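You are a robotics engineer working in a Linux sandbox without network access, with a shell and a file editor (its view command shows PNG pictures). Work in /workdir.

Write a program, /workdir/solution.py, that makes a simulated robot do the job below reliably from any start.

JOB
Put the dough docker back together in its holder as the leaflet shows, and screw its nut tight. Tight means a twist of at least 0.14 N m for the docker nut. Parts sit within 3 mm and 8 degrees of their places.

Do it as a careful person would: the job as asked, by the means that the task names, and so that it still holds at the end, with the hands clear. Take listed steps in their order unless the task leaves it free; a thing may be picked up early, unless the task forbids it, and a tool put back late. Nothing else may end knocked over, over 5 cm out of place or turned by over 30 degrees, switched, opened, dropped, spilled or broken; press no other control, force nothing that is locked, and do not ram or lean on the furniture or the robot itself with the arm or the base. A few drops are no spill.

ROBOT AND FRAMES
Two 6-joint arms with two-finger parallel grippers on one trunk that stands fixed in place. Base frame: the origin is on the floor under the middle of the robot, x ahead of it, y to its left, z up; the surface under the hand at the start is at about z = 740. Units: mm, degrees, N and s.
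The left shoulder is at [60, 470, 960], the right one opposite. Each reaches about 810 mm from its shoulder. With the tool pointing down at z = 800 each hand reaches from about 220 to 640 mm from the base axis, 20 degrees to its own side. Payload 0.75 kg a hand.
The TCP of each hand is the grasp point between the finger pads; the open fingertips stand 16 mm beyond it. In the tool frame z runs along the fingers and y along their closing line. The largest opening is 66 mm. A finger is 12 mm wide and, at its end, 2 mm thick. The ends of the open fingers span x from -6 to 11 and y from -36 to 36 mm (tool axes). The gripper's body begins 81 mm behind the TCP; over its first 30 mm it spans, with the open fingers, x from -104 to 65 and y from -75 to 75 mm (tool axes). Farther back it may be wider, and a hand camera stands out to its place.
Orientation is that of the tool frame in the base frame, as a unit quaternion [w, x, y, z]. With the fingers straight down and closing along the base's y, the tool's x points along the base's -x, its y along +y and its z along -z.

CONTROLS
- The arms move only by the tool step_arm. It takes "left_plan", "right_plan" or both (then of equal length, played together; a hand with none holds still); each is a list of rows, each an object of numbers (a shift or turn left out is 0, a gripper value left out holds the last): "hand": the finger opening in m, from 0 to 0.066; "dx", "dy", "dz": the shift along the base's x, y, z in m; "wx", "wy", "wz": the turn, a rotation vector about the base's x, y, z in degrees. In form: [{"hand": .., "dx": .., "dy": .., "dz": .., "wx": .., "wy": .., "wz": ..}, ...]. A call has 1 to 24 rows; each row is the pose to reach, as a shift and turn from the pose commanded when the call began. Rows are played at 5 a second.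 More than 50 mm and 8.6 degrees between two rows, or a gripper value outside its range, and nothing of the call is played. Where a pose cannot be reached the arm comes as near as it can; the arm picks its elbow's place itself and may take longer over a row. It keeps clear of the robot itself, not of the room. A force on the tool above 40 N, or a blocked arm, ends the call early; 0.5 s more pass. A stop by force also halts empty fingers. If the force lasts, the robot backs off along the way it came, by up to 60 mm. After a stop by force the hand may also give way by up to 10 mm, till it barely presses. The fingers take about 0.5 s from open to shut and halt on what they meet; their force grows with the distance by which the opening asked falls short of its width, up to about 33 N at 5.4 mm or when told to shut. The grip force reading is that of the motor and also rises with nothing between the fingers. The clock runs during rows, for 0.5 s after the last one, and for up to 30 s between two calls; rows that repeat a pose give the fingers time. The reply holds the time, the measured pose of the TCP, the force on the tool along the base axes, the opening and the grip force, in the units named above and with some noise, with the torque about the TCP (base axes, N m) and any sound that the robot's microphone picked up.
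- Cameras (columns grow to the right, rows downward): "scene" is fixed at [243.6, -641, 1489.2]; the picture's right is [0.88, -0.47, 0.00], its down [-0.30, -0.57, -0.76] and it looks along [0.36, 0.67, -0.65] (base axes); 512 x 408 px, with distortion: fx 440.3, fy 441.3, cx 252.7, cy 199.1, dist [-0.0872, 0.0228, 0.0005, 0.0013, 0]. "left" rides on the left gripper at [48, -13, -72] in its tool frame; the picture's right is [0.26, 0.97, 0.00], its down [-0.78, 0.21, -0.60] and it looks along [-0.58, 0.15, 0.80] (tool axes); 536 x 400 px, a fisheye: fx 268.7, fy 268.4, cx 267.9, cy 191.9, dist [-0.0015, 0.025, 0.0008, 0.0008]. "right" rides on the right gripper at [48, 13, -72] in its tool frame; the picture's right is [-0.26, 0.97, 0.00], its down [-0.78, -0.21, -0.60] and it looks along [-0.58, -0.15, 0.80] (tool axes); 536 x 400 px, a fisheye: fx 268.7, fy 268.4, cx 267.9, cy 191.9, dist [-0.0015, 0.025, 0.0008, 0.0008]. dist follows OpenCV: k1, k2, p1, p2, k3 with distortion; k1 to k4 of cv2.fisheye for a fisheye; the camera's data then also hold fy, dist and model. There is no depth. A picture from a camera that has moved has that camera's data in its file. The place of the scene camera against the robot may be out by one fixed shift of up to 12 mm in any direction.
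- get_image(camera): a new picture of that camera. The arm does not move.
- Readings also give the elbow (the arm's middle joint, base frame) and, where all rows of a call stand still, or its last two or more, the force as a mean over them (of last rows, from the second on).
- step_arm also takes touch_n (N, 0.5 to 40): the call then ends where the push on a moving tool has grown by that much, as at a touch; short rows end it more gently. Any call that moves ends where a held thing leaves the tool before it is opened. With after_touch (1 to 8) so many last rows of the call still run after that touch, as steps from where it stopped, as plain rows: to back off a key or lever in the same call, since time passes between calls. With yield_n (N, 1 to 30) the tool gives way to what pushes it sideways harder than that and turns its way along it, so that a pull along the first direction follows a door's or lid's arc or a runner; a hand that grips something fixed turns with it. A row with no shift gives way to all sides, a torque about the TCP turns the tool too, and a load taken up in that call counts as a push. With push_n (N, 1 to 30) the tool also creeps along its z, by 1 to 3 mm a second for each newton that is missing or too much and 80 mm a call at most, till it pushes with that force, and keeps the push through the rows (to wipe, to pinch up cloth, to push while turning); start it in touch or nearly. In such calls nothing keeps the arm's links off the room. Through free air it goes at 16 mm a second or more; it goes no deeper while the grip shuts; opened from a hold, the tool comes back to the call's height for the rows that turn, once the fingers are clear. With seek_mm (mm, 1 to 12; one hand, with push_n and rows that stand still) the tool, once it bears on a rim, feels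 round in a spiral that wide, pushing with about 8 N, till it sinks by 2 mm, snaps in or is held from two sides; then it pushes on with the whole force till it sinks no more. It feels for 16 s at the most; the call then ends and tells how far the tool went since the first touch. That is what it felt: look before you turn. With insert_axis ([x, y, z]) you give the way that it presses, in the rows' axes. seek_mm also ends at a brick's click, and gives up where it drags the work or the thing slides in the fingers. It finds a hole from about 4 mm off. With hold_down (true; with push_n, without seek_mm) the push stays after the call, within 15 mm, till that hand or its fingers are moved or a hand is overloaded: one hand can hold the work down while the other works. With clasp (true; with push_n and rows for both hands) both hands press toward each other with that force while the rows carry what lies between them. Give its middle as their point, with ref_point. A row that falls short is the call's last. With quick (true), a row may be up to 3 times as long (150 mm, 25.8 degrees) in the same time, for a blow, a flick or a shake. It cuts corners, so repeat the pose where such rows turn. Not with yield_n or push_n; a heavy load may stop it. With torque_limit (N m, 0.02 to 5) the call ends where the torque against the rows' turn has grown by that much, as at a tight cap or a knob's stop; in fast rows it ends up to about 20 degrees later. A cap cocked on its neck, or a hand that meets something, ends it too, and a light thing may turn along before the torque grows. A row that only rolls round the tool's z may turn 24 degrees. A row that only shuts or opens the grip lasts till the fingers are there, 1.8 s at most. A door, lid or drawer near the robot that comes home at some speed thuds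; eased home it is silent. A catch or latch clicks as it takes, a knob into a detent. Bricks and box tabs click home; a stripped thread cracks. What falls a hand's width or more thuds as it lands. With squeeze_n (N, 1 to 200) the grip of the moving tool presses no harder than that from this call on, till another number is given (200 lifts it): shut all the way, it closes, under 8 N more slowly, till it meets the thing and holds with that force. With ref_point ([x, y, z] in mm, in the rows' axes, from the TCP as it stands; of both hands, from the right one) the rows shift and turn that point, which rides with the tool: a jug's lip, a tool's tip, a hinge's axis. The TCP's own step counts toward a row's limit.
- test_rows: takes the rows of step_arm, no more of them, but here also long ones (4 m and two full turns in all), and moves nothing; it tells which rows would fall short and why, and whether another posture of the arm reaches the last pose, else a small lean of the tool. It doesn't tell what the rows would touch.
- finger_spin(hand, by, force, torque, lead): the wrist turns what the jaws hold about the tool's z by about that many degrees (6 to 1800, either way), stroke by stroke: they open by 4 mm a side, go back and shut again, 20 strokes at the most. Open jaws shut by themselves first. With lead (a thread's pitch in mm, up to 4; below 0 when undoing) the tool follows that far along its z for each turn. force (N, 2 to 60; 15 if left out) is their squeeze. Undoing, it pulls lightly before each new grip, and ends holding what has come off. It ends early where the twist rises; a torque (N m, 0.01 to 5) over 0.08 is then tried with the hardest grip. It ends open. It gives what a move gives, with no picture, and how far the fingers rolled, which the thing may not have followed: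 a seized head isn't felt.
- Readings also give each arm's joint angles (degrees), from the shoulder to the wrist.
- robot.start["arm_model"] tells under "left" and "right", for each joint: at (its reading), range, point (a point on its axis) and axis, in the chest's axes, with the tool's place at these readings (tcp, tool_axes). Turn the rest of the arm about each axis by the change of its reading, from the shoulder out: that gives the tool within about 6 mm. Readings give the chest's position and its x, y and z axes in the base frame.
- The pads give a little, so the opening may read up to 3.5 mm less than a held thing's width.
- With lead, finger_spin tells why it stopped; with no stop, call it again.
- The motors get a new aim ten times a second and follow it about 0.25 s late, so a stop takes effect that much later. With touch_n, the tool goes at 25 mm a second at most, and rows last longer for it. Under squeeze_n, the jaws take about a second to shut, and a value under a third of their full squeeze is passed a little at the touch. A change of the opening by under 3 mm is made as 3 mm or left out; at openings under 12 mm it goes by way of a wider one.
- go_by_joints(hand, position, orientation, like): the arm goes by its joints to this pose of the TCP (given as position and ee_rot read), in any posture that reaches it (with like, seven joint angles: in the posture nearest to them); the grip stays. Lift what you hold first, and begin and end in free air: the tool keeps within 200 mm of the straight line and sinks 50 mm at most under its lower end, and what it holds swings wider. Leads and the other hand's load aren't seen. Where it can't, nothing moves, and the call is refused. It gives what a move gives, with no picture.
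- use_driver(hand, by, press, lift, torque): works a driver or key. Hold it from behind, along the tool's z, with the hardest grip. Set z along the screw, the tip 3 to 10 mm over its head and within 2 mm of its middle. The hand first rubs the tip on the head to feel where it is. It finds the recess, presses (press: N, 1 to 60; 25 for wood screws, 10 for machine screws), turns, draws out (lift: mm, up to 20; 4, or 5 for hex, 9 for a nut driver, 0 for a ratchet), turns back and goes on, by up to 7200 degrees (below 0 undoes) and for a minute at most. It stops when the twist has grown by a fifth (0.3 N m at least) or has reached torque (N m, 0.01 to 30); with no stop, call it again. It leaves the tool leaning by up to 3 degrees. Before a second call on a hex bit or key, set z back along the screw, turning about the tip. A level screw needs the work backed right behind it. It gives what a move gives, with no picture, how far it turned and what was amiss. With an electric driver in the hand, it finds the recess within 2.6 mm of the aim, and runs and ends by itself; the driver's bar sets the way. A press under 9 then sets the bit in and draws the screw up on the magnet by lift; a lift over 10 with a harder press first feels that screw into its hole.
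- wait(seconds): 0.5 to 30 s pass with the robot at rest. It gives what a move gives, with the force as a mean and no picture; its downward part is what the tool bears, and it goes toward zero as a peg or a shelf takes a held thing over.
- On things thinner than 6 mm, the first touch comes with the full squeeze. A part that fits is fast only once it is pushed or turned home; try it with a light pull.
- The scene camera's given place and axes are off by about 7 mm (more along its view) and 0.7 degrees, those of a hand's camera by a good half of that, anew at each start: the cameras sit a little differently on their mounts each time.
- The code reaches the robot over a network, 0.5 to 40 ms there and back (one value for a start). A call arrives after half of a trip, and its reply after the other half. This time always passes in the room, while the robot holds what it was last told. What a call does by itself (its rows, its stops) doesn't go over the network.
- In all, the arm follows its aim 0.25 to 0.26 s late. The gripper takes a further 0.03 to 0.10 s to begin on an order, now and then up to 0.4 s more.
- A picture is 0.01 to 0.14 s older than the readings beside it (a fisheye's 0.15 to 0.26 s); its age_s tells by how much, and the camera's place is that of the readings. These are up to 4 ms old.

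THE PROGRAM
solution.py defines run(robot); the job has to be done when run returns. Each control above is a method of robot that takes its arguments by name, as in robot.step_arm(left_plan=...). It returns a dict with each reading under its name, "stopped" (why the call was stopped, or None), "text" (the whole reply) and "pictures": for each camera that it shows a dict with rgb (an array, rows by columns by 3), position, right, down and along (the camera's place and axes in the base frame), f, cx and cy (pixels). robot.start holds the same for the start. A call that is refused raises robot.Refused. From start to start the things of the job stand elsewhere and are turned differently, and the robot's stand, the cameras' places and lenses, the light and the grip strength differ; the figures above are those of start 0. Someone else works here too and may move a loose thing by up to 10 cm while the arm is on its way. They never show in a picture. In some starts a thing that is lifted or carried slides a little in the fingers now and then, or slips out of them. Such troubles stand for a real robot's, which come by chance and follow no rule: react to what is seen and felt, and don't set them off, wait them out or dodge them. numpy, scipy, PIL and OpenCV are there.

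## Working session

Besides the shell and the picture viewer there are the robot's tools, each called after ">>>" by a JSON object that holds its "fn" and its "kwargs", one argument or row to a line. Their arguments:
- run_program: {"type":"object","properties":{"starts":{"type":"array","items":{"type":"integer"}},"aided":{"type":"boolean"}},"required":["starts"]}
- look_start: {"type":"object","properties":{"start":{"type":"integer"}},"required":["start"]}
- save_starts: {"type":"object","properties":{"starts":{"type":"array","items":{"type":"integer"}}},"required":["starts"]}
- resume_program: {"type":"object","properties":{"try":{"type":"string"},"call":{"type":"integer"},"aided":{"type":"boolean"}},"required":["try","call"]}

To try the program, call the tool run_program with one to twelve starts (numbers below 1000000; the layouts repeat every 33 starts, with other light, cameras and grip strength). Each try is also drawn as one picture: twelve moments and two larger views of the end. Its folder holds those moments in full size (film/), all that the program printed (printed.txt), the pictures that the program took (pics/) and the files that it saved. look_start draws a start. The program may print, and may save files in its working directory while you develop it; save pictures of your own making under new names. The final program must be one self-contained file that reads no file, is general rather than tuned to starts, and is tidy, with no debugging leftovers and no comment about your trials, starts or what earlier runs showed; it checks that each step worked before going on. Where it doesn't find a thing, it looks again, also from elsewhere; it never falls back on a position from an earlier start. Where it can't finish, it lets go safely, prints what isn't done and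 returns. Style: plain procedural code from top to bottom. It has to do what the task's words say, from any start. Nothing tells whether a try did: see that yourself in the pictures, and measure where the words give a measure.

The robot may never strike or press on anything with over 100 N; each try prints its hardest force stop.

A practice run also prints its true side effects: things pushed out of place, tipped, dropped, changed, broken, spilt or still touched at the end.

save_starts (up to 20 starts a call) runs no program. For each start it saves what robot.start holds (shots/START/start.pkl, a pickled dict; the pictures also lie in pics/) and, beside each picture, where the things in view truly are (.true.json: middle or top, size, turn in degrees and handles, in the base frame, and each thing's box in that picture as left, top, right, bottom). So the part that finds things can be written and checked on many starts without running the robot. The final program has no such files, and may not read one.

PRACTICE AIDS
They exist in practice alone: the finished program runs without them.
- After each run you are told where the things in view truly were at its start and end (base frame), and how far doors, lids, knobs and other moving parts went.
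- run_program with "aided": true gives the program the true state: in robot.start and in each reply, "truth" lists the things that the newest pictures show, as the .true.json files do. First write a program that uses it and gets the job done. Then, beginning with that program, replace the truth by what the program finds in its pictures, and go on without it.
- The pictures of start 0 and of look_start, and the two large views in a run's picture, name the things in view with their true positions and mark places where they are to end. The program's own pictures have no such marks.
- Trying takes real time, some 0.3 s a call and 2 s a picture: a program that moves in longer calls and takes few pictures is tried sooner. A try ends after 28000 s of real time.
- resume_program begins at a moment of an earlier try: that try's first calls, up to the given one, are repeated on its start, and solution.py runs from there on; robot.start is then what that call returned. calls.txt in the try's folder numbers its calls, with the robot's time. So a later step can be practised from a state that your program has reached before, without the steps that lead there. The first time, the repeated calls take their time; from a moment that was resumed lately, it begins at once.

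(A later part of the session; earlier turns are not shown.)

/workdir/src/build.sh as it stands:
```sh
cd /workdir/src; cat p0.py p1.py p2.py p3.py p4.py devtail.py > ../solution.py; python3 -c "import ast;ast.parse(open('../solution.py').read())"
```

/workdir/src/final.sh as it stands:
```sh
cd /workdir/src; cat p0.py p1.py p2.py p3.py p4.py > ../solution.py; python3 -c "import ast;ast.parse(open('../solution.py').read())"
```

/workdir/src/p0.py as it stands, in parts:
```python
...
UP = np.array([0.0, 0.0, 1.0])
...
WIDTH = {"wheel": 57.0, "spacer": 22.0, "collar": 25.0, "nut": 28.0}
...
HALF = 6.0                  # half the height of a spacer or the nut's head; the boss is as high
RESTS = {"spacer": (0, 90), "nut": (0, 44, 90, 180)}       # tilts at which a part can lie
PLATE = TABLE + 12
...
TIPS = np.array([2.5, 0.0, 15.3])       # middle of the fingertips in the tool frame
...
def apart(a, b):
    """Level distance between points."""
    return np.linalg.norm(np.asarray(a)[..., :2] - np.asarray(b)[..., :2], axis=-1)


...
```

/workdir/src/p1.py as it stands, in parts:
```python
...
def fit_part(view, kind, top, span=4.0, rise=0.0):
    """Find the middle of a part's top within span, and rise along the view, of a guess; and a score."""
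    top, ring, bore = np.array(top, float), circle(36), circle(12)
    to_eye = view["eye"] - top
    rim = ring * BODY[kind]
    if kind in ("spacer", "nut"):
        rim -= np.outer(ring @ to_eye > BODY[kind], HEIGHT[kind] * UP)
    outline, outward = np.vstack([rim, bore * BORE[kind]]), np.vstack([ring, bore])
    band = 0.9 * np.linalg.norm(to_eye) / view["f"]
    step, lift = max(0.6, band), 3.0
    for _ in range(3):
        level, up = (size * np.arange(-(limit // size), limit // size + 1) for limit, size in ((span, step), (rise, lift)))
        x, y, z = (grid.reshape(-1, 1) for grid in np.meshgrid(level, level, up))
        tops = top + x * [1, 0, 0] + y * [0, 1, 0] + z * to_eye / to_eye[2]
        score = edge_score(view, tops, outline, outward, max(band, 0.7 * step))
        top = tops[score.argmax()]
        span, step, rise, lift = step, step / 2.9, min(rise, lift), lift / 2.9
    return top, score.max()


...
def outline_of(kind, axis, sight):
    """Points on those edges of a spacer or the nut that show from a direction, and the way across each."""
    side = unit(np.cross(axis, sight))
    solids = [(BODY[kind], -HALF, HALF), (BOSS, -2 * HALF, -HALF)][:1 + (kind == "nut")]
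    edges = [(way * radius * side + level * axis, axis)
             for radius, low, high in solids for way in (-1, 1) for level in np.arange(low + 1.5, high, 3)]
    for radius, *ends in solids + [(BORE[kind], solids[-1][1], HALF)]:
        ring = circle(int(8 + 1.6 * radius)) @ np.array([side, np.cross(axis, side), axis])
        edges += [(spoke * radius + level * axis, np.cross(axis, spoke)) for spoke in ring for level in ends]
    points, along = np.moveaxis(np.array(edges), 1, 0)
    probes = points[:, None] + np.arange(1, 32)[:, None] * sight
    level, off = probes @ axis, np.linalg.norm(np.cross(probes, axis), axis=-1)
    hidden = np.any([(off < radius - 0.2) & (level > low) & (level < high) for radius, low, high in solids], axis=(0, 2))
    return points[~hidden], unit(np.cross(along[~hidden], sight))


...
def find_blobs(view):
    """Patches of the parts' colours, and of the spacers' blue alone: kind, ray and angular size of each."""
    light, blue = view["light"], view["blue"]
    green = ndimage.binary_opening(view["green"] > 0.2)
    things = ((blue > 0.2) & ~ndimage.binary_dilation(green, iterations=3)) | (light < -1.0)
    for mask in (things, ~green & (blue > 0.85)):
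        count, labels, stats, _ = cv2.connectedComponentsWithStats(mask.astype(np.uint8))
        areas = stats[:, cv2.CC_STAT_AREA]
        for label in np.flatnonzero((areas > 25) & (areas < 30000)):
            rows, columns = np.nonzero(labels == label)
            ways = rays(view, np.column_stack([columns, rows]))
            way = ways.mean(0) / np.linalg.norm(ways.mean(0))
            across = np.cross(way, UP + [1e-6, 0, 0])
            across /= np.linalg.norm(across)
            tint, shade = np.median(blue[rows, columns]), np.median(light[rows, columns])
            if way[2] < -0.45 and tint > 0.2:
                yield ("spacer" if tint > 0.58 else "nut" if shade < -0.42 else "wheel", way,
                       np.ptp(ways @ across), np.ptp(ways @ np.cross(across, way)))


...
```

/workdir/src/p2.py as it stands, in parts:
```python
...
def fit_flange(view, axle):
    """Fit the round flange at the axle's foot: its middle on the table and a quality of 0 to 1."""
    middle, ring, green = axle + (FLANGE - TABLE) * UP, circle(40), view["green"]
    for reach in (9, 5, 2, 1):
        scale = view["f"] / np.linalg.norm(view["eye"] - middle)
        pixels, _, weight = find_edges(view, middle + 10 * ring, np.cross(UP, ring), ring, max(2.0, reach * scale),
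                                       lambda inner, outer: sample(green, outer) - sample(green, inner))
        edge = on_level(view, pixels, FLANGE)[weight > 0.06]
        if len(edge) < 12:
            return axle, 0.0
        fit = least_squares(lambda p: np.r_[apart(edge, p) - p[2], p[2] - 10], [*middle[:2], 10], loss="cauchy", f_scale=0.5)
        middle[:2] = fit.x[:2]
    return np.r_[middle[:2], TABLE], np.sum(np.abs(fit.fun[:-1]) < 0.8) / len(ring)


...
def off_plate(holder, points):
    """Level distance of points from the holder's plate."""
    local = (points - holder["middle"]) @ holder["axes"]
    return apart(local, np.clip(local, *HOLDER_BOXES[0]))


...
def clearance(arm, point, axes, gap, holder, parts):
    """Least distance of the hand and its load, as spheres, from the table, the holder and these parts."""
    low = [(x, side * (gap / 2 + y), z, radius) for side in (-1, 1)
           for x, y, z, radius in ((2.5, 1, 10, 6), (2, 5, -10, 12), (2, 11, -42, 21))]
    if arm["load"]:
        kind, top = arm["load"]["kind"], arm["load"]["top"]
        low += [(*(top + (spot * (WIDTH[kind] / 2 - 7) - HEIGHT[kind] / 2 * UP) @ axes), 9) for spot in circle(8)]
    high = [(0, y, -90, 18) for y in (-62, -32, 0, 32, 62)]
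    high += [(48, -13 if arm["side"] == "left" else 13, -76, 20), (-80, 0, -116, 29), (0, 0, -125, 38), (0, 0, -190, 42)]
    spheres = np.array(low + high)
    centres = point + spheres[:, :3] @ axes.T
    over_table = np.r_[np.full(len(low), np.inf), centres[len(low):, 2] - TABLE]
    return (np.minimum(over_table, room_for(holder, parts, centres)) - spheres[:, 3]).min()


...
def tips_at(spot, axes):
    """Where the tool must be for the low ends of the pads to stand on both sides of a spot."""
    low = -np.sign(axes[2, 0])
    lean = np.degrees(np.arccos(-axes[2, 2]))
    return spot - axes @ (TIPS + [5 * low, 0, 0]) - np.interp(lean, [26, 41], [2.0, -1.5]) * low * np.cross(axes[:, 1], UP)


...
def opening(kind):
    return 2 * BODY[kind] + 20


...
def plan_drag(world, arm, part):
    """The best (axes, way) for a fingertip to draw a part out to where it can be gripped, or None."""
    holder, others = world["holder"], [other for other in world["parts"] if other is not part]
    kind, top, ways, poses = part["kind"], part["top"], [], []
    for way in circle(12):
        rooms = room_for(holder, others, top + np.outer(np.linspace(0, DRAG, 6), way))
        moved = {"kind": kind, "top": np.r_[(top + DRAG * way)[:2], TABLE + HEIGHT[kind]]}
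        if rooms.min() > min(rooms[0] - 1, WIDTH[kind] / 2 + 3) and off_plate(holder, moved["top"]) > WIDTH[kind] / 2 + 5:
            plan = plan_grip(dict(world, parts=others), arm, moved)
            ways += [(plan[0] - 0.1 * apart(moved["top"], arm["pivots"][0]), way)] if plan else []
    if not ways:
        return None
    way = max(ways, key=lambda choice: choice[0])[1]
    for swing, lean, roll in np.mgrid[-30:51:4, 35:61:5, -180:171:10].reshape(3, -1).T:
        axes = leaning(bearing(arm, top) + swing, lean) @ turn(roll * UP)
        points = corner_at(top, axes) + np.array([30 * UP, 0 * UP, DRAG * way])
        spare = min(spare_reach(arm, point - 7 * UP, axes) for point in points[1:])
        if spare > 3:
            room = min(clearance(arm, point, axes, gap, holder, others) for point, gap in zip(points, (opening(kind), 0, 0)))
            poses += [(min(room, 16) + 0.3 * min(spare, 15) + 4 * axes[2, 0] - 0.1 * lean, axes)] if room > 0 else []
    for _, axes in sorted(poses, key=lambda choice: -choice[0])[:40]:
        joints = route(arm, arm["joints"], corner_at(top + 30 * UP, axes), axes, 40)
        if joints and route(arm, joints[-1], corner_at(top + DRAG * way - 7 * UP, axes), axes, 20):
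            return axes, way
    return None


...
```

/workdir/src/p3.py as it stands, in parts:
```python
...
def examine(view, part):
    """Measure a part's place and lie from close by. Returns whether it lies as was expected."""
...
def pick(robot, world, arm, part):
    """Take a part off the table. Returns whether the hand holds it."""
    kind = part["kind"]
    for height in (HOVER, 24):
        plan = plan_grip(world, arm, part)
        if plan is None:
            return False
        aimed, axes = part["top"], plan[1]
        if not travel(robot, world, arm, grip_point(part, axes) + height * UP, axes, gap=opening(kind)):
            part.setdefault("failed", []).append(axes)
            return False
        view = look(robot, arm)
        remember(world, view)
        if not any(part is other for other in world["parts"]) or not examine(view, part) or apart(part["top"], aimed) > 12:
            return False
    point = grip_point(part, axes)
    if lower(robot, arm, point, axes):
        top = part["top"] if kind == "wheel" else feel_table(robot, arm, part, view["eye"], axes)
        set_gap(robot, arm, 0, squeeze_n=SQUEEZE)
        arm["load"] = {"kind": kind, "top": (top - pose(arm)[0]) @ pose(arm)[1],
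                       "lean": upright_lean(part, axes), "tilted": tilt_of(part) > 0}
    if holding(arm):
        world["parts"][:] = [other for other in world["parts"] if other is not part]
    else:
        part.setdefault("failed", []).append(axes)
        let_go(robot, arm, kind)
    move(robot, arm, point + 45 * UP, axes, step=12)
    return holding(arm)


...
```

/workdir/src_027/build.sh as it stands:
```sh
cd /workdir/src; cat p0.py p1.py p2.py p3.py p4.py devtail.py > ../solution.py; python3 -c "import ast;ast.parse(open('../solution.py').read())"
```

```bash
cd /workdir; cat src/p4.py; cat src/devtail.py; awk 'length>120{print FILENAME": "FNR}' src/p0.py src/p1.py src/p2.py src/p3.py src/p4.py
```

```text
# ---------------------------------------------------------------- at the axle

def over_axle(world, lean):
    """Tool axes for the work at the axle; they leave a held wheel's pins square with the frame."""
    arm, holder = world["arms"]["left"], world["holder"]
    square = np.degrees(np.arctan2(holder["axes"][1, 0], holder["axes"][0, 0])) + 15
    toward = bearing(arm, holder["axle"]) + 8
    return leaning(toward + (square - toward) % 30, lean)


def note_tip(world, view):
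    """Follow the axle's tip, as the frame has some play in the holder."""
    tip, contrast = find_tip(view, world["tip"], 3.5 if world["contrast"] else 9.0)
    if contrast > max(0.15, 0.7 * world["contrast"]):
        world["tip"], world["contrast"] = tip, max(contrast, world["contrast"])


def find_axle(robot, world):
    """Measure the axle's foot and tip from the posture in which parts go on it."""
    arm, holder = world["arms"]["left"], world["holder"]
    axes = over_axle(world, 26)
    for aside in ((-25, -20), (-30, 20), (-45, 0)):
        if travel(robot, world, arm, holder["axle"] + [*aside, AXLE_TIP - TABLE + 50], axes, gap=OPEN):
            axle, quality = fit_flange(look(robot, arm), holder["axle"])
            if quality > 0.5:
                holder["axle"], world["tip"] = axle, np.r_[axle[:2], AXLE_TIP]
                for height in (30, -35):
                    move(robot, arm, tips_at(world["tip"] + height * UP, axes), axes, step=10)
                note_tip(world, look(robot, arm))
                move(robot, arm, tips_at(world["tip"] + 35 * UP, axes), axes, step=12)
                return True
    return False


def carry_point(arm, foot, axes):
    """Where the tool must be for the held part's underside to be at foot."""
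    return foot + HEIGHT[arm["load"]["kind"]] * UP - axes @ arm["load"]["top"]


def load_level(arm):
    point, axes = pose(arm)
    return (point + axes @ arm["load"]["top"])[2] - HEIGHT[arm["load"]["kind"]]


def line_up(robot, world, axes, aside):
    """Hold the part just over the axle's tip, or aside of it. Returns whether it is still held."""
    arm = world["arms"]["left"]
    move(robot, arm, carry_point(arm, world["tip"] + aside + 13 * UP, axes), axes, step=5)
    if holding(arm):
        refit_load(look(robot, arm), arm)
        settle(robot, arm, carry_point(arm, world["tip"] + aside + 10 * UP, axes), axes, within=0.9)
    return holding(arm)


def sink(robot, world, axes, aside, level, step):
    """Lower the held part along the axle toward a level; returns the level that it came to."""
    arm = world["arms"]["left"]
    foot = np.r_[(world["tip"] + aside)[:2], level]
    move(robot, arm, carry_point(arm, foot, axes), axes, step=step, pressing=True, touch_n=18)
    return load_level(arm)


def inspect(robot, world, swing):
    """A slanting view of the whole axle."""
    arm = world["arms"]["left"]
    heading = bearing(arm, world["tip"]) + swing
    travel(robot, world, arm, world["tip"] + turn(heading * UP) @ [-105, 0, 42], leaning(heading, 46), gap=OPEN)
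    view = look(robot, arm)
    remember(world, view)
    return view


def on_top(view, world, kind, level):
    """Whether this kind of part shows on the axle just over a level."""
    share = (level - FLANGE) / (AXLE_TIP - FLANGE)
    foot = np.r_[((1 - share) * world["holder"]["axle"] + share * world["tip"])[:2], level]
    ring = circle(24)[circle(24) @ (view["eye"] - foot) > 0] * 0.75 * BODY[kind]
    points = np.vstack([foot + ring + height * HEIGHT[kind] * UP for height in (1.0, 0.6)])
    shade = np.median(colours(view, points)[:, :2], axis=0)
    return min(SHADES, key=lambda other: np.linalg.norm(shade - SHADES[other])) == kind


def stack(robot, world, level):
    """Slide the held part down the axle toward this level and let it go there."""
    arm = world["arms"]["left"]
    kind, axes = arm["load"]["kind"], over_axle(world, arm["load"]["lean"])
    if not travel(robot, world, arm, carry_point(arm, world["tip"] + 30 * UP, axes), axes):
        return
    for aside in np.vstack([np.zeros((2, 3)), 2.5 * circle(4)]):
        if not holding(arm) or not line_up(robot, world, axes, aside):
            break
        if sink(robot, world, axes, aside, max(level - 1, AXLE_TIP - 20), 3.5) < AXLE_TIP - 11 and holding(arm):
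            sink(robot, world, axes, aside, max(level - 1, AXLE_TIP - 44 - GRIP[kind]), 4.5)
            let_go(robot, arm, kind)
            note_tip(world, look(robot, arm))
            break
    move(robot, arm, tips_at(world["tip"] + 35 * UP, axes), axes, step=10)


def stroke(robot, arm, centre, degrees, step, **options):
    """Turn the hand about the upright through a point, counterclockwise from above for degrees over 0."""
    (point, axes), path = pose(arm), [arm["joints"]]
    for angle in np.linspace(0, degrees, int(abs(degrees) / step) + 2)[1:]:
        about = turn(angle * UP)
        joints = inverse(arm, centre + about @ np.r_[(point - centre)[:2], 0], about @ axes, path[-1])
        path.append(path[-1] if joints is None else joints)
    return follow(robot, arm, path[1:], **options)


def start_nut(robot, world):
    """Set the held nut on the thread and give it a first turn."""
    arm = world["arms"]["left"]
    axes = leaning(bearing(arm, world["tip"]) + 30, arm["load"]["lean"])
    if not travel(robot, world, arm, carry_point(arm, world["tip"] + 28 * UP, axes), axes):
        return
    levels = []     # the first touch is beside the bore, to feel how high the tip is
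    for aside in np.vstack([6.5 * axes[:, 1], np.zeros((2, 3)), 1.6 * circle(6)]):
        if not holding(arm) or not line_up(robot, world, axes, aside):
            break
        levels.append(sink(robot, world, axes, aside, AXLE_TIP - 10, 2.5))
        if holding(arm) and levels[-1] < levels[0] - 1.8:
            centre = np.r_[world["tip"][:2], pose(arm)[0][2] - 4]
            stroke(robot, arm, centre, -20, 4, pressing=True)
            let_go(robot, arm, "nut")
            break
    move(robot, arm, tips_at(world["tip"] + 35 * UP, axes), axes, step=10)


def tighten(robot, world):
    """Screw the nut down stroke by stroke till it resists with the twist asked for."""
    arm, lean, sweep = world["arms"]["left"], 44, 48
    top = world["tip"] + 15 * UP
    axes = leaning(bearing(arm, top) + 8 + sweep, lean)
    stops = []
    if not travel(robot, world, arm, top + 25 * UP, axes, gap=opening("nut")):
        return False
    while len(stops) < STROKES and sum(stops[-6:]) < 3:
        move(robot, arm, top - 4 * UP, axes, step=12)
        settle(robot, arm, top - 4 * UP, axes, within=2.0)
        near_end = any(stops[-3:])
        if len(stops) % 4 == 0 or near_end:
            seen, quality = fit_part(look(robot, arm), "nut", top, span=6, rise=6)
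            if quality < 0.4:
                break
            top[2] = seen[2]
        set_gap(robot, arm, 0, squeeze_n=200)
        if not -6 < arm["gap"] - WIDTH["nut"] < 2:
            set_gap(robot, arm, opening("nut"))
            break
        reply = stroke(robot, arm, top - 7 * UP, -sweep, 2 if near_end else 5, pressing=True, torque_limit=TWIST)
        set_gap(robot, arm, opening("nut"))
        stops.append("torque" in (reply["stopped"] or ""))
    move(robot, arm, pose(arm)[0] + 45 * UP - 20 * pose(arm)[1][:, 2], gap=OPEN, step=10)
    world["turned"] += sweep * stops.count(False)
    return sum(stops[-6:]) >= 3 and world["turned"] > 1000      # it has run down the thread, and isn't just jammed


# ---------------------------------------------------------------- the job

def level_for(number):
    """Where the underside of this part of the order belongs; the nut starts on the axle's tip."""
    return AXLE_TIP - 3 if ORDER[number] == "nut" else FLANGE + sum(HEIGHT[kind] for kind in ORDER[:number])


def is_fitted(robot, world, number):
    return any(on_top(inspect(robot, world, swing), world, ORDER[number], level_for(number)) for swing in (20, 40))


def fit_next(robot, world):
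    """Put the next part of the order on the axle and look that it is there. Returns what went wrong, or None."""
    arm, number = world["arms"]["left"], world["fitted"]
    kind, level = ORDER[number], level_for(number)
    for _ in range(5):
        if not fetch(robot, world, kind):
            return "no %s could be picked up" % kind
        if kind == "nut":
            start_nut(robot, world)
        else:
            stack(robot, world, level)
        world["holder"]["level"] = level + HEIGHT[kind]
        if holding(arm):
            set_down(robot, world, arm)
        elif is_fitted(robot, world, number):
            world["fitted"], world["turned"] = number + 1, 0
            return None
    return "the %s would not go on the axle" % kind


def assemble(robot, world):
    """Do the steps in order. Returns what went wrong, or None."""
    if not get_bearings(robot, world) or not find_axle(robot, world):
        return "the holder and its axle were not found"
    for _ in range(3):
        while world["fitted"] < len(ORDER):
            trouble = fit_next(robot, world)
            if trouble:
                return trouble
        if tighten(robot, world):
            return None
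        if not is_fitted(robot, world, len(ORDER) - 1):
            world["fitted"] -= 1
    return "the nut would not screw down"


def clear_hands(robot, world):
    """Put down whatever is still held, and take both hands away from the work."""
    for arm in world["arms"].values():
        try:
            if holding(arm):
                set_down(robot, world, arm)
            park(robot, world, arm)
        except robot.Refused as reason:
            print("The %s hand could not be moved clear: %s" % (arm["side"], reason))


def run(robot):
    world = {"arms": {side: new_arm(robot.start, side) for side in ("left", "right")},
             "holder": None, "parts": [],       # the loose parts, as last seen
             "tip": None, "contrast": 0.0,      # the axle's tip, and how well it has shown at best
             "fitted": 0, "turned": 0}          # parts on the axle, and degrees that the nut has run
    try:
        trouble = assemble(robot, world)
    except robot.Refused as reason:
        trouble = "a move was refused (%s)" % reason
    clear_hands(robot, world)
    if trouble:
        steps = ["fit " + kind for kind in ORDER[world["fitted"]:]] + ["tighten nut"]
        print("Stopped because %s. Not done: %s." % (trouble, ", ".join(steps)))
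    else:
        print("The docker is assembled and its nut is tight.")


# ---- development recorder
_run = run
LOG = []
class _Rec:
    def __init__(s, robot): s.r = robot; s.start = robot.start; s.Refused = robot.Refused
    def __getattr__(s, name):
        f = getattr(s.r, name)
        def g(**kw):
            import sys
            fr = sys._getframe(1); names = []
            while fr and fr.f_code.co_name != 'run': names.append(fr.f_code.co_name); fr = fr.f_back
            r = f(**kw); LOG.append((name, kw, r, '<'.join(names), {})); return r
        return g
DBG = {}
def tr(r, kind, near):
    c = [t for t in r.get('truth', []) if kind in t['name']]
    if not c: return None
    t = min(c, key=lambda t: apart(t['centre'], near)); return t['centre'], t['tilt'], t['yaw']
_look = look
def look(robot, arm):
    v = _look(robot, arm)
    if LOG: LOG[-1][4]['arm'] = {k: (x.copy() if hasattr(x, 'copy') else x) for k, x in arm.items()}
    return v
_follow = follow
def follow(robot, arm, path, **kw):
    before = arm['joints'].copy(); r = _follow(robot, arm, path, **kw)
    LOG[-1][4]['follow'] = (arm['side'], before, np.array(path), arm['joints'].copy(), kw, forward(arm, path[-1])[0], pose(arm)[0]); return r
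_get_bearings = get_bearings
def get_bearings(robot, world):
    DBG.update(arms=world['arms'], world=world); return _get_bearings(robot, world)
def run(robot):
    import pickle
    try: _run(_Rec(robot))
    finally: pickle.dump((robot.start, LOG, DBG), open('rec.pkl', 'wb'))
src/p1.py: 146
src/p1.py: 178
src/p2.py: 41
src/p2.py: 88
src/p2.py: 113
src/p2.py: 174
src/p2.py: 185
src/p3.py: 181
```

```bash
cd /workdir; python3 - <<'E'
import re
def sub(f, a, b):
    s=open(f).read(); assert s.count(a)==1, (f,a,s.count(a)); open(f,'w').write(s.replace(a,b))
sub('src/p1.py', """        level, up = (size * np.arange(-(limit // size), limit // size + 1) for limit, size in ((span, step), (rise, lift)))
""", """        level, up = (size * np.arange(-(limit // size), limit // size + 1)
                     for limit, size in ((span, step), (rise, lift)))
""")
sub('src/p1.py', """    hidden = np.any([(off < radius - 0.2) & (level > low) & (level < high) for radius, low, high in solids], axis=(0, 2))
""", """    inside = [(off < radius - 0.2) & (level > low) & (level < high) for radius, low, high in solids]
    hidden = np.any(inside, axis=(0, 2))
""")
sub('src/p2.py', """        fit = least_squares(lambda p: np.r_[apart(edge, p) - p[2], p[2] - 10], [*middle[:2], 10], loss="cauchy", f_scale=0.5)
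""", """        fit = least_squares(lambda p: np.r_[apart(edge, p) - p[2], p[2] - 10], [*middle[:2], 10],
                            loss="cauchy", f_scale=0.5)
""")
sub('src/p2.py', """    high += [(48, -13 if arm["side"] == "left" else 13, -76, 20), (-80, 0, -116, 29), (0, 0, -125, 38), (0, 0, -190, 42)]
""", """    high += [(48, -13 if arm["side"] == "left" else 13, -76, 20)]       # the camera
    high += [(-80, 0, -116, 29), (0, 0, -125, 38), (0, 0, -190, 42)]
""")
sub('src/p2.py', """    return spot - axes @ (TIPS + [5 * low, 0, 0]) - np.interp(lean, [26, 41], [2.0, -1.5]) * low * np.cross(axes[:, 1], UP)
""", """    aside = np.interp(lean, [26, 41], [2.0, -1.5]) * low * np.cross(axes[:, 1], UP)
    return spot - axes @ (TIPS + [5 * low, 0, 0]) - aside
""")
sub('src/p2.py', """        if rooms.min() > min(rooms[0] - 1, WIDTH[kind] / 2 + 3) and off_plate(holder, moved["top"]) > WIDTH[kind] / 2 + 5:
""", """        radius = WIDTH[kind] / 2
        if rooms.min() > min(rooms[0] - 1, radius + 3) and off_plate(holder, moved["top"]) > radius + 5:
""")
sub('src/p2.py', """            room = min(clearance(arm, point, axes, gap, holder, others) for point, gap in zip(points, (opening(kind), 0, 0)))
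""", """            room = min(clearance(arm, point, axes, gap, holder, others)
                       for point, gap in zip(points, (opening(kind), 0, 0)))
""")
sub('src/p3.py', """        if not any(part is other for other in world["parts"]) or not examine(view, part) or apart(part["top"], aimed) > 12:
""", """        still_there = any(part is other for other in world["parts"])
        if not still_there or not examine(view, part) or apart(part["top"], aimed) > 12:
""")
sub('src/p0.py', """RESTS = {"spacer": (0, 90), "nut": (0, 44, 90, 180)}       # tilts""", """RESTS = {"spacer": (0, 90), "nut": (0, 44, 90, 180)}                    # tilts""")
E
sh src/final.sh; awk 'length>120{print FILENAME": "FNR}' solution.py
python3 - <<'E'
import ast,collections
src=open('/workdir/solution.py').read(); t=ast.parse(src)
defs=[n.name for n in t.body if isinstance(n,ast.FunctionDef)]
glob=[x.id for n in t.body if isinstance(n,ast.Assign) for tt in n.targets for x in ast.walk(tt) if isinstance(x,ast.Name)]
uses=collections.Counter(n.id for n in ast.walk(t) if isinstance(n,ast.Name) and isinstance(n.ctx,ast.Load))
print('unused top', [d for d in defs+glob if not uses[d]])
import builtins
imports={'cv2','np','ndimage','least_squares','Rotation'}
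for f in t.body:
    if isinstance(f,ast.FunctionDef):
        st={n.id for n in ast.walk(f) if isinstance(n,ast.Name) and isinstance(n.ctx,ast.Store)}|{a.arg for n in ast.walk(f) if isinstance(n,ast.arguments) for a in n.args+([n.kwarg] if n.kwarg else [])}|{n.name for n in ast.walk(f) if isinstance(n,(ast.FunctionDef,ast.ExceptHandler)) and n is not f and n.name}
        ld={n.id for n in ast.walk(f) if isinstance(n,ast.Name) and isinstance(n.ctx,ast.Load)}
        u=st-ld-{'_'}; 
        und=ld-st-set(defs)-set(glob)-imports-set(dir(builtins))
        sh=st&(set(defs)|set(glob))
        if u or und or sh: print(f.name,'unused',u,'undefined',und,'shadows',sh)
print(len(src.splitlines()))
E
```

```text
unused top ['run']
find_blobs unused {'count'} undefined set() shadows set()
1249
```

```bash
cd /workdir; python3 - <<'E'
s=open('src/p1.py').read()
a="""        count, labels, stats, _ = cv2.connectedComponentsWithStats(mask.astype(np.uint8))
        areas"""
assert s.count(a)==1
open('src/p1.py','w').write(s.replace(a,a.replace('count,','_,')))
E
sh src/build.sh; wc -l solution.py; cat dev/brief.py | head -50; df -h /workdir | tail -1
```

```text
1285 solution.py
from rec import *
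# one line per phase
def phase(w):
    for k in('tighten','start_nut','inspect','stack','set_down','pick','search','park','find_axle','get_bearings','fetch'):
        if k in w.split('<'): return k
    return w
def near(r,p):
    c=[t for t in r.get('truth',[]) if t['name'] in NAME]
    if not c: return ''
    t=min(c,key=lambda t:np.linalg.norm(np.array(t['centre'])-p)); return '%s(%d,%d,%d)t%d'%(NAME[t['name']][0],*t['centre'],t['tilt'])
st,L,D=load(sys.argv[1]); cur=None; line=''; sh=[k for k,e in shots(L)]
lo,hi=(int(sys.argv[2]),int(sys.argv[3])) if len(sys.argv)>2 else (0,9999)
for i,e in list(enumerate(L))[lo:hi]:
    ph=phase(e[3]); r=e[2]
    if e[0]=='get_image':
        if cur not in('get_bearings','tighten'): line+=' P%d'%sh.index(i)
        continue
    h='left' if 'left_plan' in e[1] else 'right'; p=np.array(r[h+'_position'])
    if ph!=cur: print(line); line='%d t%d %s %s'%(i,r['time'],h[0],ph); cur=ph
    if e[3].startswith('set_gap') and 'let_go' not in e[3] and ph!='tighten': line+=' gap%.1f %s'%(r[h+'_finger_gap'],near(r,p))
    if 'let_go' in e[3]: line+=' rel %s'%near(r,p)
    if 'sink' in e[3]: line+=' [%s>%s F%.0f]'%(near(L[i-1][2] if L[i-1][0]!='get_image' else L[i-2][2],p),near(r,p),r[h+'_wrist_force'][2])
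    if r.get('stopped') and ph!='tighten': line+=' STOP%d(%s)'%(i,r['stopped'].split(':')[1][:22])
    if 'heard' in r['text']: line+=' HEARD(%s)'%r['text'].split('heard: ')[1].split('\n')[0]
print(line)
/dev/vda        252G  8.4G   73G  11% /
```

>>> {"fn": "run_program", "kwargs": {
  "starts": [99,100,101,102,103,105,107,108,110,111,113,114],
  "aided": true
}}

```text
start 99: the program ran to its end; ended at 1224 s after 655 calls; force stops 0; side effects: none; picture: runs/030_start99/film.png
truly, at the start (base frame, mm): pin wheel middle [366.0, 165.0, 747.0], turned -92.0 degrees; docker spacer middle [481.0, -79.0, 746.0], turned -116.0 degrees; pin wheel middle [455.0, 217.0, 747.0], turned -82.0 degrees; docker spacer middle [428.0, -136.0, 746.0], turned -67.0 degrees; pin wheel middle [549.0, 232.0, 747.0], turned -68.0 degrees; docker spacer middle [490.0, -133.0, 746.0], turned -85.0 degrees; pin wheel middle [645.0, 244.0, 747.0], turned -49.0 degrees; docker spacer middle [416.0, -190.0, 746.0], turned -70.0 degrees; pin wheel middle [679.0, 387.0, 747.0], turned -16.0 degrees; end collar middle [635.0, -178.0, 744.0], turned -83.0 degrees; docker nut middle [518.0, -279.0, 749.0], turned -98.0 degrees; docker frame middle [570.0, -18.0, 836.0], turned -90.0 degrees
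truly, at the end (base frame, mm): pin wheel middle [570.0, 79.0, 789.0], turned -90.0 degrees; pin wheel middle [570.0, 79.0, 815.0], turned -90.0 degrees; pin wheel middle [570.0, 80.0, 841.0], turned -90.0 degrees; pin wheel middle [570.0, 79.0, 866.0], turned -60.0 degrees; pin wheel middle [570.0, 80.0, 892.0], turned -59.0 degrees; end collar middle [571.0, 80.0, 904.0], turned -89.0 degrees; docker nut middle [570.0, 80.0, 919.0], turned -79.0 degrees; docker frame middle [570.0, -18.0, 836.0], turned -90.0 degrees
The docker is assembled and its nut is tight.

start 100: the program ran to its end; ended at 1116 s after 587 calls; force stops 0; side effects: none; picture: runs/030_start100/film.png
truly, at the start (base frame, mm): pin wheel middle [436.0, 218.0, 747.0], turned -81.0 degrees; docker spacer middle [442.0, -67.0, 746.0], turned -66.0 degrees; pin wheel middle [374.0, 322.0, 747.0], turned -63.0 degrees; docker spacer middle [487.0, -44.0, 746.0], turned -56.0 degrees; pin wheel middle [556.0, 259.0, 747.0], turned -61.0 degrees; docker spacer middle [435.0, -188.0, 746.0], turned -114.0 degrees; pin wheel middle [644.0, 243.0, 747.0], turned -44.0 degrees; docker spacer middle [673.0, -109.0, 746.0], turned -70.0 degrees; pin wheel middle [589.0, 406.0, 747.0], turned -46.0 degrees; end collar middle [663.0, -153.0, 744.0], turned -103.0 degrees; docker nut middle [602.0, -297.0, 749.0], turned -111.0 degrees; docker frame middle [570.0, -18.0, 836.0], turned -90.0 degrees
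truly, at the end (base frame, mm): pin wheel middle [569.0, 80.0, 815.0], turned -88.0 degrees; pin wheel middle [570.0, 80.0, 866.0], turned -91.0 degrees; pin wheel middle [570.0, 80.0, 789.0], turned -89.0 degrees; pin wheel middle [569.0, 80.0, 841.0], turned -59.0 degrees; pin wheel middle [570.0, 80.0, 892.0], turned -90.0 degrees; end collar middle [570.0, 80.0, 904.0], turned -120.0 degrees; docker nut middle [570.0, 80.0, 919.0], turned -84.0 degrees; docker frame middle [570.0, -18.0, 836.0], turned -90.0 degrees; leaflet middle [845.0, 105.0, 873.0], turned -80.0 degrees
The docker is assembled and its nut is tight.

start 101: the program ran to its end; ended at 1207 s after 659 calls; force stops 0; side effects: none; picture: runs/030_start101/film.png
truly, at the start (base frame, mm): pin wheel middle [371.0, 203.0, 747.0], turned -121.0 degrees; docker spacer middle [479.0, 40.0, 746.0], turned -90.0 degrees; pin wheel middle [422.0, 340.0, 747.0], turned -98.0 degrees; docker spacer middle [395.0, -85.0, 746.0], turned -115.0 degrees; pin wheel middle [548.0, 234.0, 747.0], turned -84.0 degrees; docker spacer middle [487.0, -137.0, 746.0], turned -104.0 degrees; pin wheel middle [687.0, 230.0, 747.0], turned -67.0 degrees; docker spacer middle [633.0, -271.0, 746.0], turned -75.0 degrees; pin wheel middle [589.0, 332.0, 747.0], turned 3.0 degrees; end collar middle [686.0, -126.0, 744.0], turned -125.0 degrees; docker nut middle [457.0, -284.0, 749.0], turned -77.0 degrees; docker frame middle [570.0, -18.0, 836.0], turned -90.0 degrees
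truly, at the end (base frame, mm): pin wheel middle [570.0, 80.0, 892.0], turned -179.0 degrees; docker spacer middle [570.0, 80.0, 828.0], turned -89.0 degrees; pin wheel middle [570.0, 80.0, 815.0], turned -119.0 degrees; docker spacer middle [570.0, 80.0, 802.0], turned -99.0 degrees; pin wheel middle [570.0, 81.0, 789.0], turned -90.0 degrees; docker spacer middle [570.0, 80.0, 879.0], turned -107.0 degrees; pin wheel middle [570.0, 80.0, 866.0], turned -89.0 degrees; docker spacer middle [570.0, 80.0, 853.0], turned -59.0 degrees; pin wheel middle [570.0, 80.0, 841.0], turned -29.0 degrees; end collar middle [570.0, 80.0, 904.0], turned -149.0 degrees; docker nut middle [570.0, 80.0, 919.0], turned -58.0 degrees; docker frame middle [570.0, -17.0, 836.0], turned -90.0 degrees
The docker is assembled and its nut is tight.

start 102: the program ran to its end; ended at 418 s after 246 calls; force stops 0; side effects: none; picture: runs/030_start102/film.png
truly, at the start (base frame, mm): pin wheel middle [444.0, 196.0, 747.0], turned -112.0 degrees; docker spacer middle [442.0, 11.0, 746.0], turned -102.0 degrees; pin wheel middle [355.0, 263.0, 747.0], turned -74.0 degrees; docker spacer middle [434.0, -35.0, 746.0], turned -58.0 degrees; pin wheel middle [568.0, 276.0, 747.0], turned -90.0 degrees; docker spacer middle [377.0, -103.0, 746.0], turned -83.0 degrees; pin wheel middle [583.0, 199.0, 747.0], turned -52.0 degrees; docker spacer middle [425.0, -131.0, 746.0], turned -75.0 degrees; pin wheel middle [649.0, 377.0, 747.0], turned -48.0 degrees; end collar middle [619.0, -181.0, 744.0], turned -116.0 degrees; docker nut middle [566.0, -341.0, 749.0], turned -104.0 degrees; docker frame middle [570.0, -18.0, 836.0], turned -90.0 degrees
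truly, at the end (base frame, mm): pin wheel middle [570.0, 81.0, 815.0], turned -120.0 degrees; docker spacer middle [570.0, 80.0, 853.0], turned -83.0 degrees; pin wheel middle [570.0, 80.0, 789.0], turned -89.0 degrees; docker spacer middle [570.0, 81.0, 879.0], turned -50.0 degrees; pin wheel middle [570.0, 80.0, 866.0], turned -90.0 degrees; docker spacer middle [570.0, 80.0, 802.0], turned -60.0 degrees; pin wheel middle [668.0, 150.0, 747.0], turned -48.0 degrees; docker spacer middle [570.0, 80.0, 828.0], turned -46.0 degrees; pin wheel middle [570.0, 81.0, 841.0], turned -88.0 degrees; end collar middle [619.0, -181.0, 744.0], turned -116.0 degrees; docker nut middle [566.0, -341.0, 749.0], turned -104.0 degrees; docker frame middle [570.0, -17.0, 836.0], turned -90.0 degrees; leaflet middle [847.0, 86.0, 873.0], turned -104.0 degrees
Stopped because no wheel could be picked up. Not done: fit wheel, fit collar, fit nut, tighten nut.

start 103: the program ran to its end; ended at 1119 s after 601 calls; force stops 0; side effects: none; picture: runs/030_start103/film.png
truly, at the start (base frame, mm): pin wheel middle [451.0, 160.0, 747.0], turned -119.0 degrees; docker spacer middle [470.0, 36.0, 746.0], turned -59.0 degrees; pin wheel middle [461.0, 336.0, 747.0], turned -95.0 degrees; docker spacer middle [457.0, -166.0, 746.0], turned -100.0 degrees; pin wheel middle [559.0, 249.0, 747.0], turned -71.0 degrees; docker spacer middle [396.0, -145.0, 746.0], turned -70.0 degrees; pin wheel middle [647.0, 193.0, 747.0], turned -53.0 degrees; docker spacer middle [593.0, -239.0, 746.0], turned -113.0 degrees; pin wheel middle [685.0, 361.0, 747.0], turned -59.0 degrees; end collar middle [582.0, -179.0, 744.0], turned -91.0 degrees; docker nut middle [376.0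, -233.0, 749.0], turned -101.0 degrees; docker frame middle [570.0, -18.0, 836.0], turned -90.0 degrees
truly, at the end (base frame, mm): pin wheel middle [570.0, 80.0, 789.0], turned -120.0 degrees; pin wheel middle [570.0, 80.0, 892.0], turned -118.0 degrees; pin wheel middle [570.0, 80.0, 841.0], turned -90.0 degrees; pin wheel middle [570.0, 80.0, 815.0], turned -59.0 degrees; pin wheel middle [570.0, 80.0, 866.0], turned -90.0 degrees; end collar middle [570.0, 80.0, 904.0], turned -100.0 degrees; docker nut middle [570.0, 80.0, 919.0], turned -93.0 degrees; docker frame middle [570.0, -17.0, 836.0], turned -90.0 degrees
The docker is assembled and its nut is tight.

start 105: the program ran to its end; ended at 1166 s after 631 calls; force stops 0; side effects: none; picture: runs/030_start105/film.png
truly, at the start (base frame, mm): pin wheel middle [431.0, 187.0, 747.0], turned -71.0 degrees; docker spacer middle [533.0, -182.0, 746.0], turned -96.0 degrees; pin wheel middle [463.0, 286.0, 747.0], turned -39.0 degrees; docker spacer middle [443.0, -97.0, 746.0], turned -55.0 degrees; pin wheel middle [558.0, 223.0, 747.0], turned -69.0 degrees; docker spacer middle [417.0, -196.0, 746.0], turned -88.0 degrees; pin wheel middle [652.0, 258.0, 747.0], turned -36.0 degrees; docker spacer middle [489.0, -194.0, 746.0], turned -72.0 degrees; pin wheel middle [694.0, 379.0, 747.0], turned 4.0 degrees; end collar middle [671.0, -201.0, 744.0], turned -117.0 degrees; docker nut middle [624.0, -320.0, 749.0], turned -58.0 degrees; docker frame middle [570.0, -18.0, 836.0], turned -90.0 degrees
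truly, at the end (base frame, mm): pin wheel middle [570.0, 80.0, 789.0], turned -90.0 degrees; docker spacer middle [570.0, 81.0, 879.0], turned -91.0 degrees; pin wheel middle [570.0, 81.0, 892.0], turned -61.0 degrees; docker spacer middle [570.0, 80.0, 802.0], turned -30.0 degrees; pin wheel middle [570.0, 81.0, 815.0], turned -83.0 degrees; docker spacer middle [570.0, 81.0, 828.0], turned -90.0 degrees; pin wheel middle [570.0, 81.0, 841.0], turned -59.0 degrees; docker spacer middle [570.0, 81.0, 853.0], turned -57.0 degrees; pin wheel middle [570.0, 81.0, 866.0], turned -31.0 degrees; end collar middle [570.0, 81.0, 904.0], turned -120.0 degrees; docker nut middle [570.0, 80.0, 919.0], turned -30.0 degrees; docker frame middle [570.0, -17.0, 836.0], turned -90.0 degrees; leaflet middle [832.0, 70.0, 873.0], turned -87.0 degrees
The docker is assembled and its nut is tight.

start 107: the program ran to its end; ended at 1212 s after 642 calls; force stops 0; side effects: none; picture: runs/030_start107/film.png
truly, at the start (base frame, mm): pin wheel middle [394.0, 153.0, 747.0], turned -81.0 degrees; docker spacer middle [572.0, -179.0, 746.0], turned -74.0 degrees; pin wheel middle [424.0, 351.0, 747.0], turned -98.0 degrees; docker spacer middle [479.0, -106.0, 746.0], turned -113.0 degrees; pin wheel middle [542.0, 266.0, 747.0], turned -86.0 degrees; docker spacer middle [460.0, -181.0, 746.0], turned -101.0 degrees; pin wheel middle [635.0, 255.0, 747.0], turned -47.0 degrees; docker spacer middle [432.0, -96.0, 746.0], turned -75.0 degrees; pin wheel middle [671.0, 389.0, 747.0], turned -34.0 degrees; end collar middle [643.0, -145.0, 744.0], turned -125.0 degrees; docker nut middle [525.0, -313.0, 749.0], turned -66.0 degrees; docker frame middle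 [570.0, -18.0, 836.0], turned -90.0 degrees
truly, at the end (base frame, mm): pin wheel middle [570.0, 80.0, 815.0], turned -90.0 degrees; pin wheel middle [571.0, 80.0, 841.0], turned -119.0 degrees; docker spacer middle [571.0, 80.0, 853.0], turned -119.0 degrees; pin wheel middle [571.0, 80.0, 892.0], turned -120.0 degrees; pin wheel middle [571.0, 80.0, 789.0], turned -61.0 degrees; pin wheel middle [571.0, 80.0, 866.0], turned -59.0 degrees; end collar middle [571.0, 81.0, 904.0], turned -150.0 degrees; docker nut middle [570.0, 80.0, 919.0], turned -43.0 degrees; docker frame middle [570.0, -17.0, 836.0], turned -90.0 degrees
The docker is assembled and its nut is tight.

start 108: the program ran to its end; ended at 1097 s after 596 calls; force stops 0; side effects: none; picture: runs/030_start108/film.png
truly, at the start (base frame, mm): pin wheel middle [476.0, 174.0, 747.0], turned -63.0 degrees; docker spacer middle [422.0, 10.0, 746.0], turned -82.0 degrees; pin wheel middle [358.0, 297.0, 747.0], turned -49.0 degrees; docker spacer middle [381.0, -71.0, 746.0], turned -107.0 degrees; pin wheel middle [474.0, 262.0, 747.0], turned -88.0 degrees; docker spacer middle [598.0, -232.0, 746.0], turned -99.0 degrees; pin wheel middle [579.0, 221.0, 747.0], turned -82.0 degrees; docker spacer middle [534.0, -177.0, 746.0], turned -109.0 degrees; pin wheel middle [683.0, 353.0, 747.0], turned -26.0 degrees; end collar middle [661.0, -202.0, 744.0], turned -69.0 degrees; docker nut middle [380.0, -187.0, 749.0], turned -74.0 degrees; docker frame middle [570.0, -18.0, 836.0], turned -90.0 degrees
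truly, at the end (base frame, mm): pin wheel middle [570.0, 80.0, 789.0], turned -61.0 degrees; pin wheel middle [570.0, 80.0, 892.0], turned -59.0 degrees; pin wheel middle [570.0, 80.0, 866.0], turned -91.0 degrees; pin wheel middle [570.0, 80.0, 815.0], turned -89.0 degrees; docker spacer middle [570.0, 80.0, 879.0], turned -127.0 degrees; pin wheel middle [570.0, 80.0, 841.0], turned -61.0 degrees; end collar middle [570.0, 80.0, 904.0], turned -60.0 degrees; docker nut middle [570.0, 80.0, 919.0], turned -73.0 degrees; docker frame middle [570.0, -18.0, 836.0], turned -90.0 degrees
The docker is assembled and its nut is tight.

start 110: the program ran to its end; ended at 1086 s after 596 calls; force stops 0; side effects: none; picture: runs/030_start110/film.png
truly, at the start (base frame, mm): pin wheel middle [422.0, 120.0, 747.0], turned -77.0 degrees; docker spacer middle [476.0, -11.0, 746.0], turned -86.0 degrees; pin wheel middle [398.0, 218.0, 747.0], turned -43.0 degrees; docker spacer middle [406.0, -25.0, 746.0], turned -73.0 degrees; pin wheel middle [495.0, 236.0, 747.0], turned -83.0 degrees; docker spacer middle [522.0, -270.0, 746.0], turned -70.0 degrees; pin wheel middle [590.0, 230.0, 747.0], turned -87.0 degrees; docker spacer middle [428.0, -227.0, 746.0], turned -125.0 degrees; pin wheel middle [608.0, 341.0, 747.0], turned -65.0 degrees; end collar middle [544.0, -173.0, 744.0], turned -67.0 degrees; docker nut middle [465.0, -309.0, 749.0], turned -95.0 degrees; docker frame middle [570.0, -18.0, 836.0], turned -90.0 degrees
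truly, at the end (base frame, mm): pin wheel middle [570.0, 80.0, 866.0], turned -90.0 degrees; pin wheel middle [571.0, 80.0, 815.0], turned -60.0 degrees; pin wheel middle [570.0, 80.0, 789.0], turned -90.0 degrees; pin wheel middle [570.0, 80.0, 841.0], turned -120.0 degrees; pin wheel middle [570.0, 80.0, 892.0], turned -90.0 degrees; end collar middle [570.0, 80.0, 904.0], turned -90.0 degrees; docker nut middle [570.0, 80.0, 919.0], turned -74.0 degrees; docker frame middle [570.0, -17.0, 836.0], turned -90.0 degrees
The docker is assembled and its nut is tight.

start 111: the program ran to its end; ended at 1196 s after 633 calls; force stops 0; side effects: none; picture: runs/030_start111/film.png
truly, at the start (base frame, mm): pin wheel middle [388.0, 227.0, 747.0], turned -91.0 degrees; docker spacer middle [415.0, 0.0, 746.0], turned -57.0 degrees; pin wheel middle [357.0, 310.0, 747.0], turned -84.0 degrees; docker spacer middle [409.0, -64.0, 746.0], turned -78.0 degrees; pin wheel middle [473.0, 294.0, 747.0], turned -90.0 degrees; docker spacer middle [480.0, -228.0, 746.0], turned -67.0 degrees; pin wheel middle [666.0, 185.0, 747.0], turned -69.0 degrees; docker spacer middle [589.0, -169.0, 746.0], turned -118.0 degrees; pin wheel middle [636.0, 339.0, 747.0], turned -5.0 degrees; end collar middle [645.0, -117.0, 744.0], turned -105.0 degrees; docker nut middle [594.0, -333.0, 749.0], turned -77.0 degrees; docker frame middle [570.0, -18.0, 836.0], turned -90.0 degrees
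truly, at the end (base frame, mm): pin wheel middle [570.0, 80.0, 815.0], turned -72.0 degrees; pin wheel middle [570.0, 81.0, 841.0], turned -88.0 degrees; pin wheel middle [571.0, 80.0, 789.0], turned -120.0 degrees; pin wheel middle [570.0, 81.0, 892.0], turned -91.0 degrees; pin wheel middle [570.0, 80.0, 866.0], turned -28.0 degrees; end collar middle [570.0, 80.0, 904.0], turned -150.0 degrees; docker nut middle [570.0, 80.0, 919.0], turned -50.0 degrees; docker frame middle [570.0, -17.0, 836.0], turned -90.0 degrees
The docker is assembled and its nut is tight.

start 113: the program ran to its end; ended at 1211 s after 646 calls; force stops 0; side effects: none; picture: runs/030_start113/film.png
truly, at the start (base frame, mm): pin wheel middle [373.0, 185.0, 747.0], turned -58.0 degrees; docker spacer middle [501.0, -154.0, 746.0], turned -125.0 degrees; pin wheel middle [436.0, 293.0, 747.0], turned -58.0 degrees; docker spacer middle [463.0, -103.0, 746.0], turned -61.0 degrees; pin wheel middle [545.0, 218.0, 747.0], turned -86.0 degrees; docker spacer middle [504.0, -221.0, 746.0], turned -97.0 degrees; pin wheel middle [630.0, 242.0, 747.0], turned -38.0 degrees; docker spacer middle [666.0, -246.0, 746.0], turned -93.0 degrees; pin wheel middle [591.0, 373.0, 747.0], turned -4.0 degrees; end collar middle [592.0, -171.0, 744.0], turned -90.0 degrees; docker nut middle [378.0, -206.0, 749.0], turned -92.0 degrees; docker frame middle [570.0, -18.0, 836.0], turned -90.0 degrees
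truly, at the end (base frame, mm): pin wheel middle [570.0, 80.0, 789.0], turned -60.0 degrees; pin wheel middle [570.0, 80.0, 841.0], turned -90.0 degrees; pin wheel middle [570.0, 80.0, 815.0], turned -90.0 degrees; pin wheel middle [571.0, 80.0, 892.0], turned -59.0 degrees; pin wheel middle [570.0, 80.0, 866.0], turned -29.0 degrees; end collar middle [571.0, 80.0, 904.0], turned -119.0 degrees; docker nut middle [570.0, 80.0, 919.0], turned -90.0 degrees; docker frame middle [570.0, -18.0, 836.0], turned -90.0 degrees
The docker is assembled and its nut is tight.

start 114: the program ran to its end; ended at 1116 s after 596 calls; force stops 0; side effects: none; picture: runs/030_start114/film.png
truly, at the start (base frame, mm): pin wheel middle [346.0, 163.0, 747.0], turned -81.0 degrees; docker spacer middle [438.0, -100.0, 746.0], turned -93.0 degrees; pin wheel middle [393.0, 286.0, 747.0], turned -49.0 degrees; docker spacer middle [486.0, -83.0, 746.0], turned -111.0 degrees; pin wheel middle [439.0, 166.0, 747.0], turned -59.0 degrees; docker spacer middle [590.0, -270.0, 746.0], turned -109.0 degrees; pin wheel middle [603.0, 254.0, 747.0], turned -69.0 degrees; docker spacer middle [664.0, -97.0, 746.0], turned -61.0 degrees; pin wheel middle [499.0, 294.0, 747.0], turned -13.0 degrees; end collar middle [633.0, -230.0, 744.0], turned -89.0 degrees; docker nut middle [588.0, -180.0, 749.0], turned -117.0 degrees; docker frame middle [570.0, -18.0, 836.0], turned -90.0 degrees
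truly, at the end (base frame, mm): pin wheel middle [570.0, 80.0, 789.0], turned -90.0 degrees; pin wheel middle [570.0, 80.0, 892.0], turned -60.0 degrees; pin wheel middle [570.0, 80.0, 815.0], turned -60.0 degrees; pin wheel middle [570.0, 80.0, 841.0], turned -85.0 degrees; pin wheel middle [570.0, 80.0, 866.0], turned -30.0 degrees; end collar middle [570.0, 80.0, 904.0], turned -60.0 degrees; docker nut middle [570.0, 80.0, 919.0], turned -123.0 degrees; docker frame middle [570.0, -17.0, 836.0], turned -90.0 degrees
The docker is assembled and its nut is tight.
```

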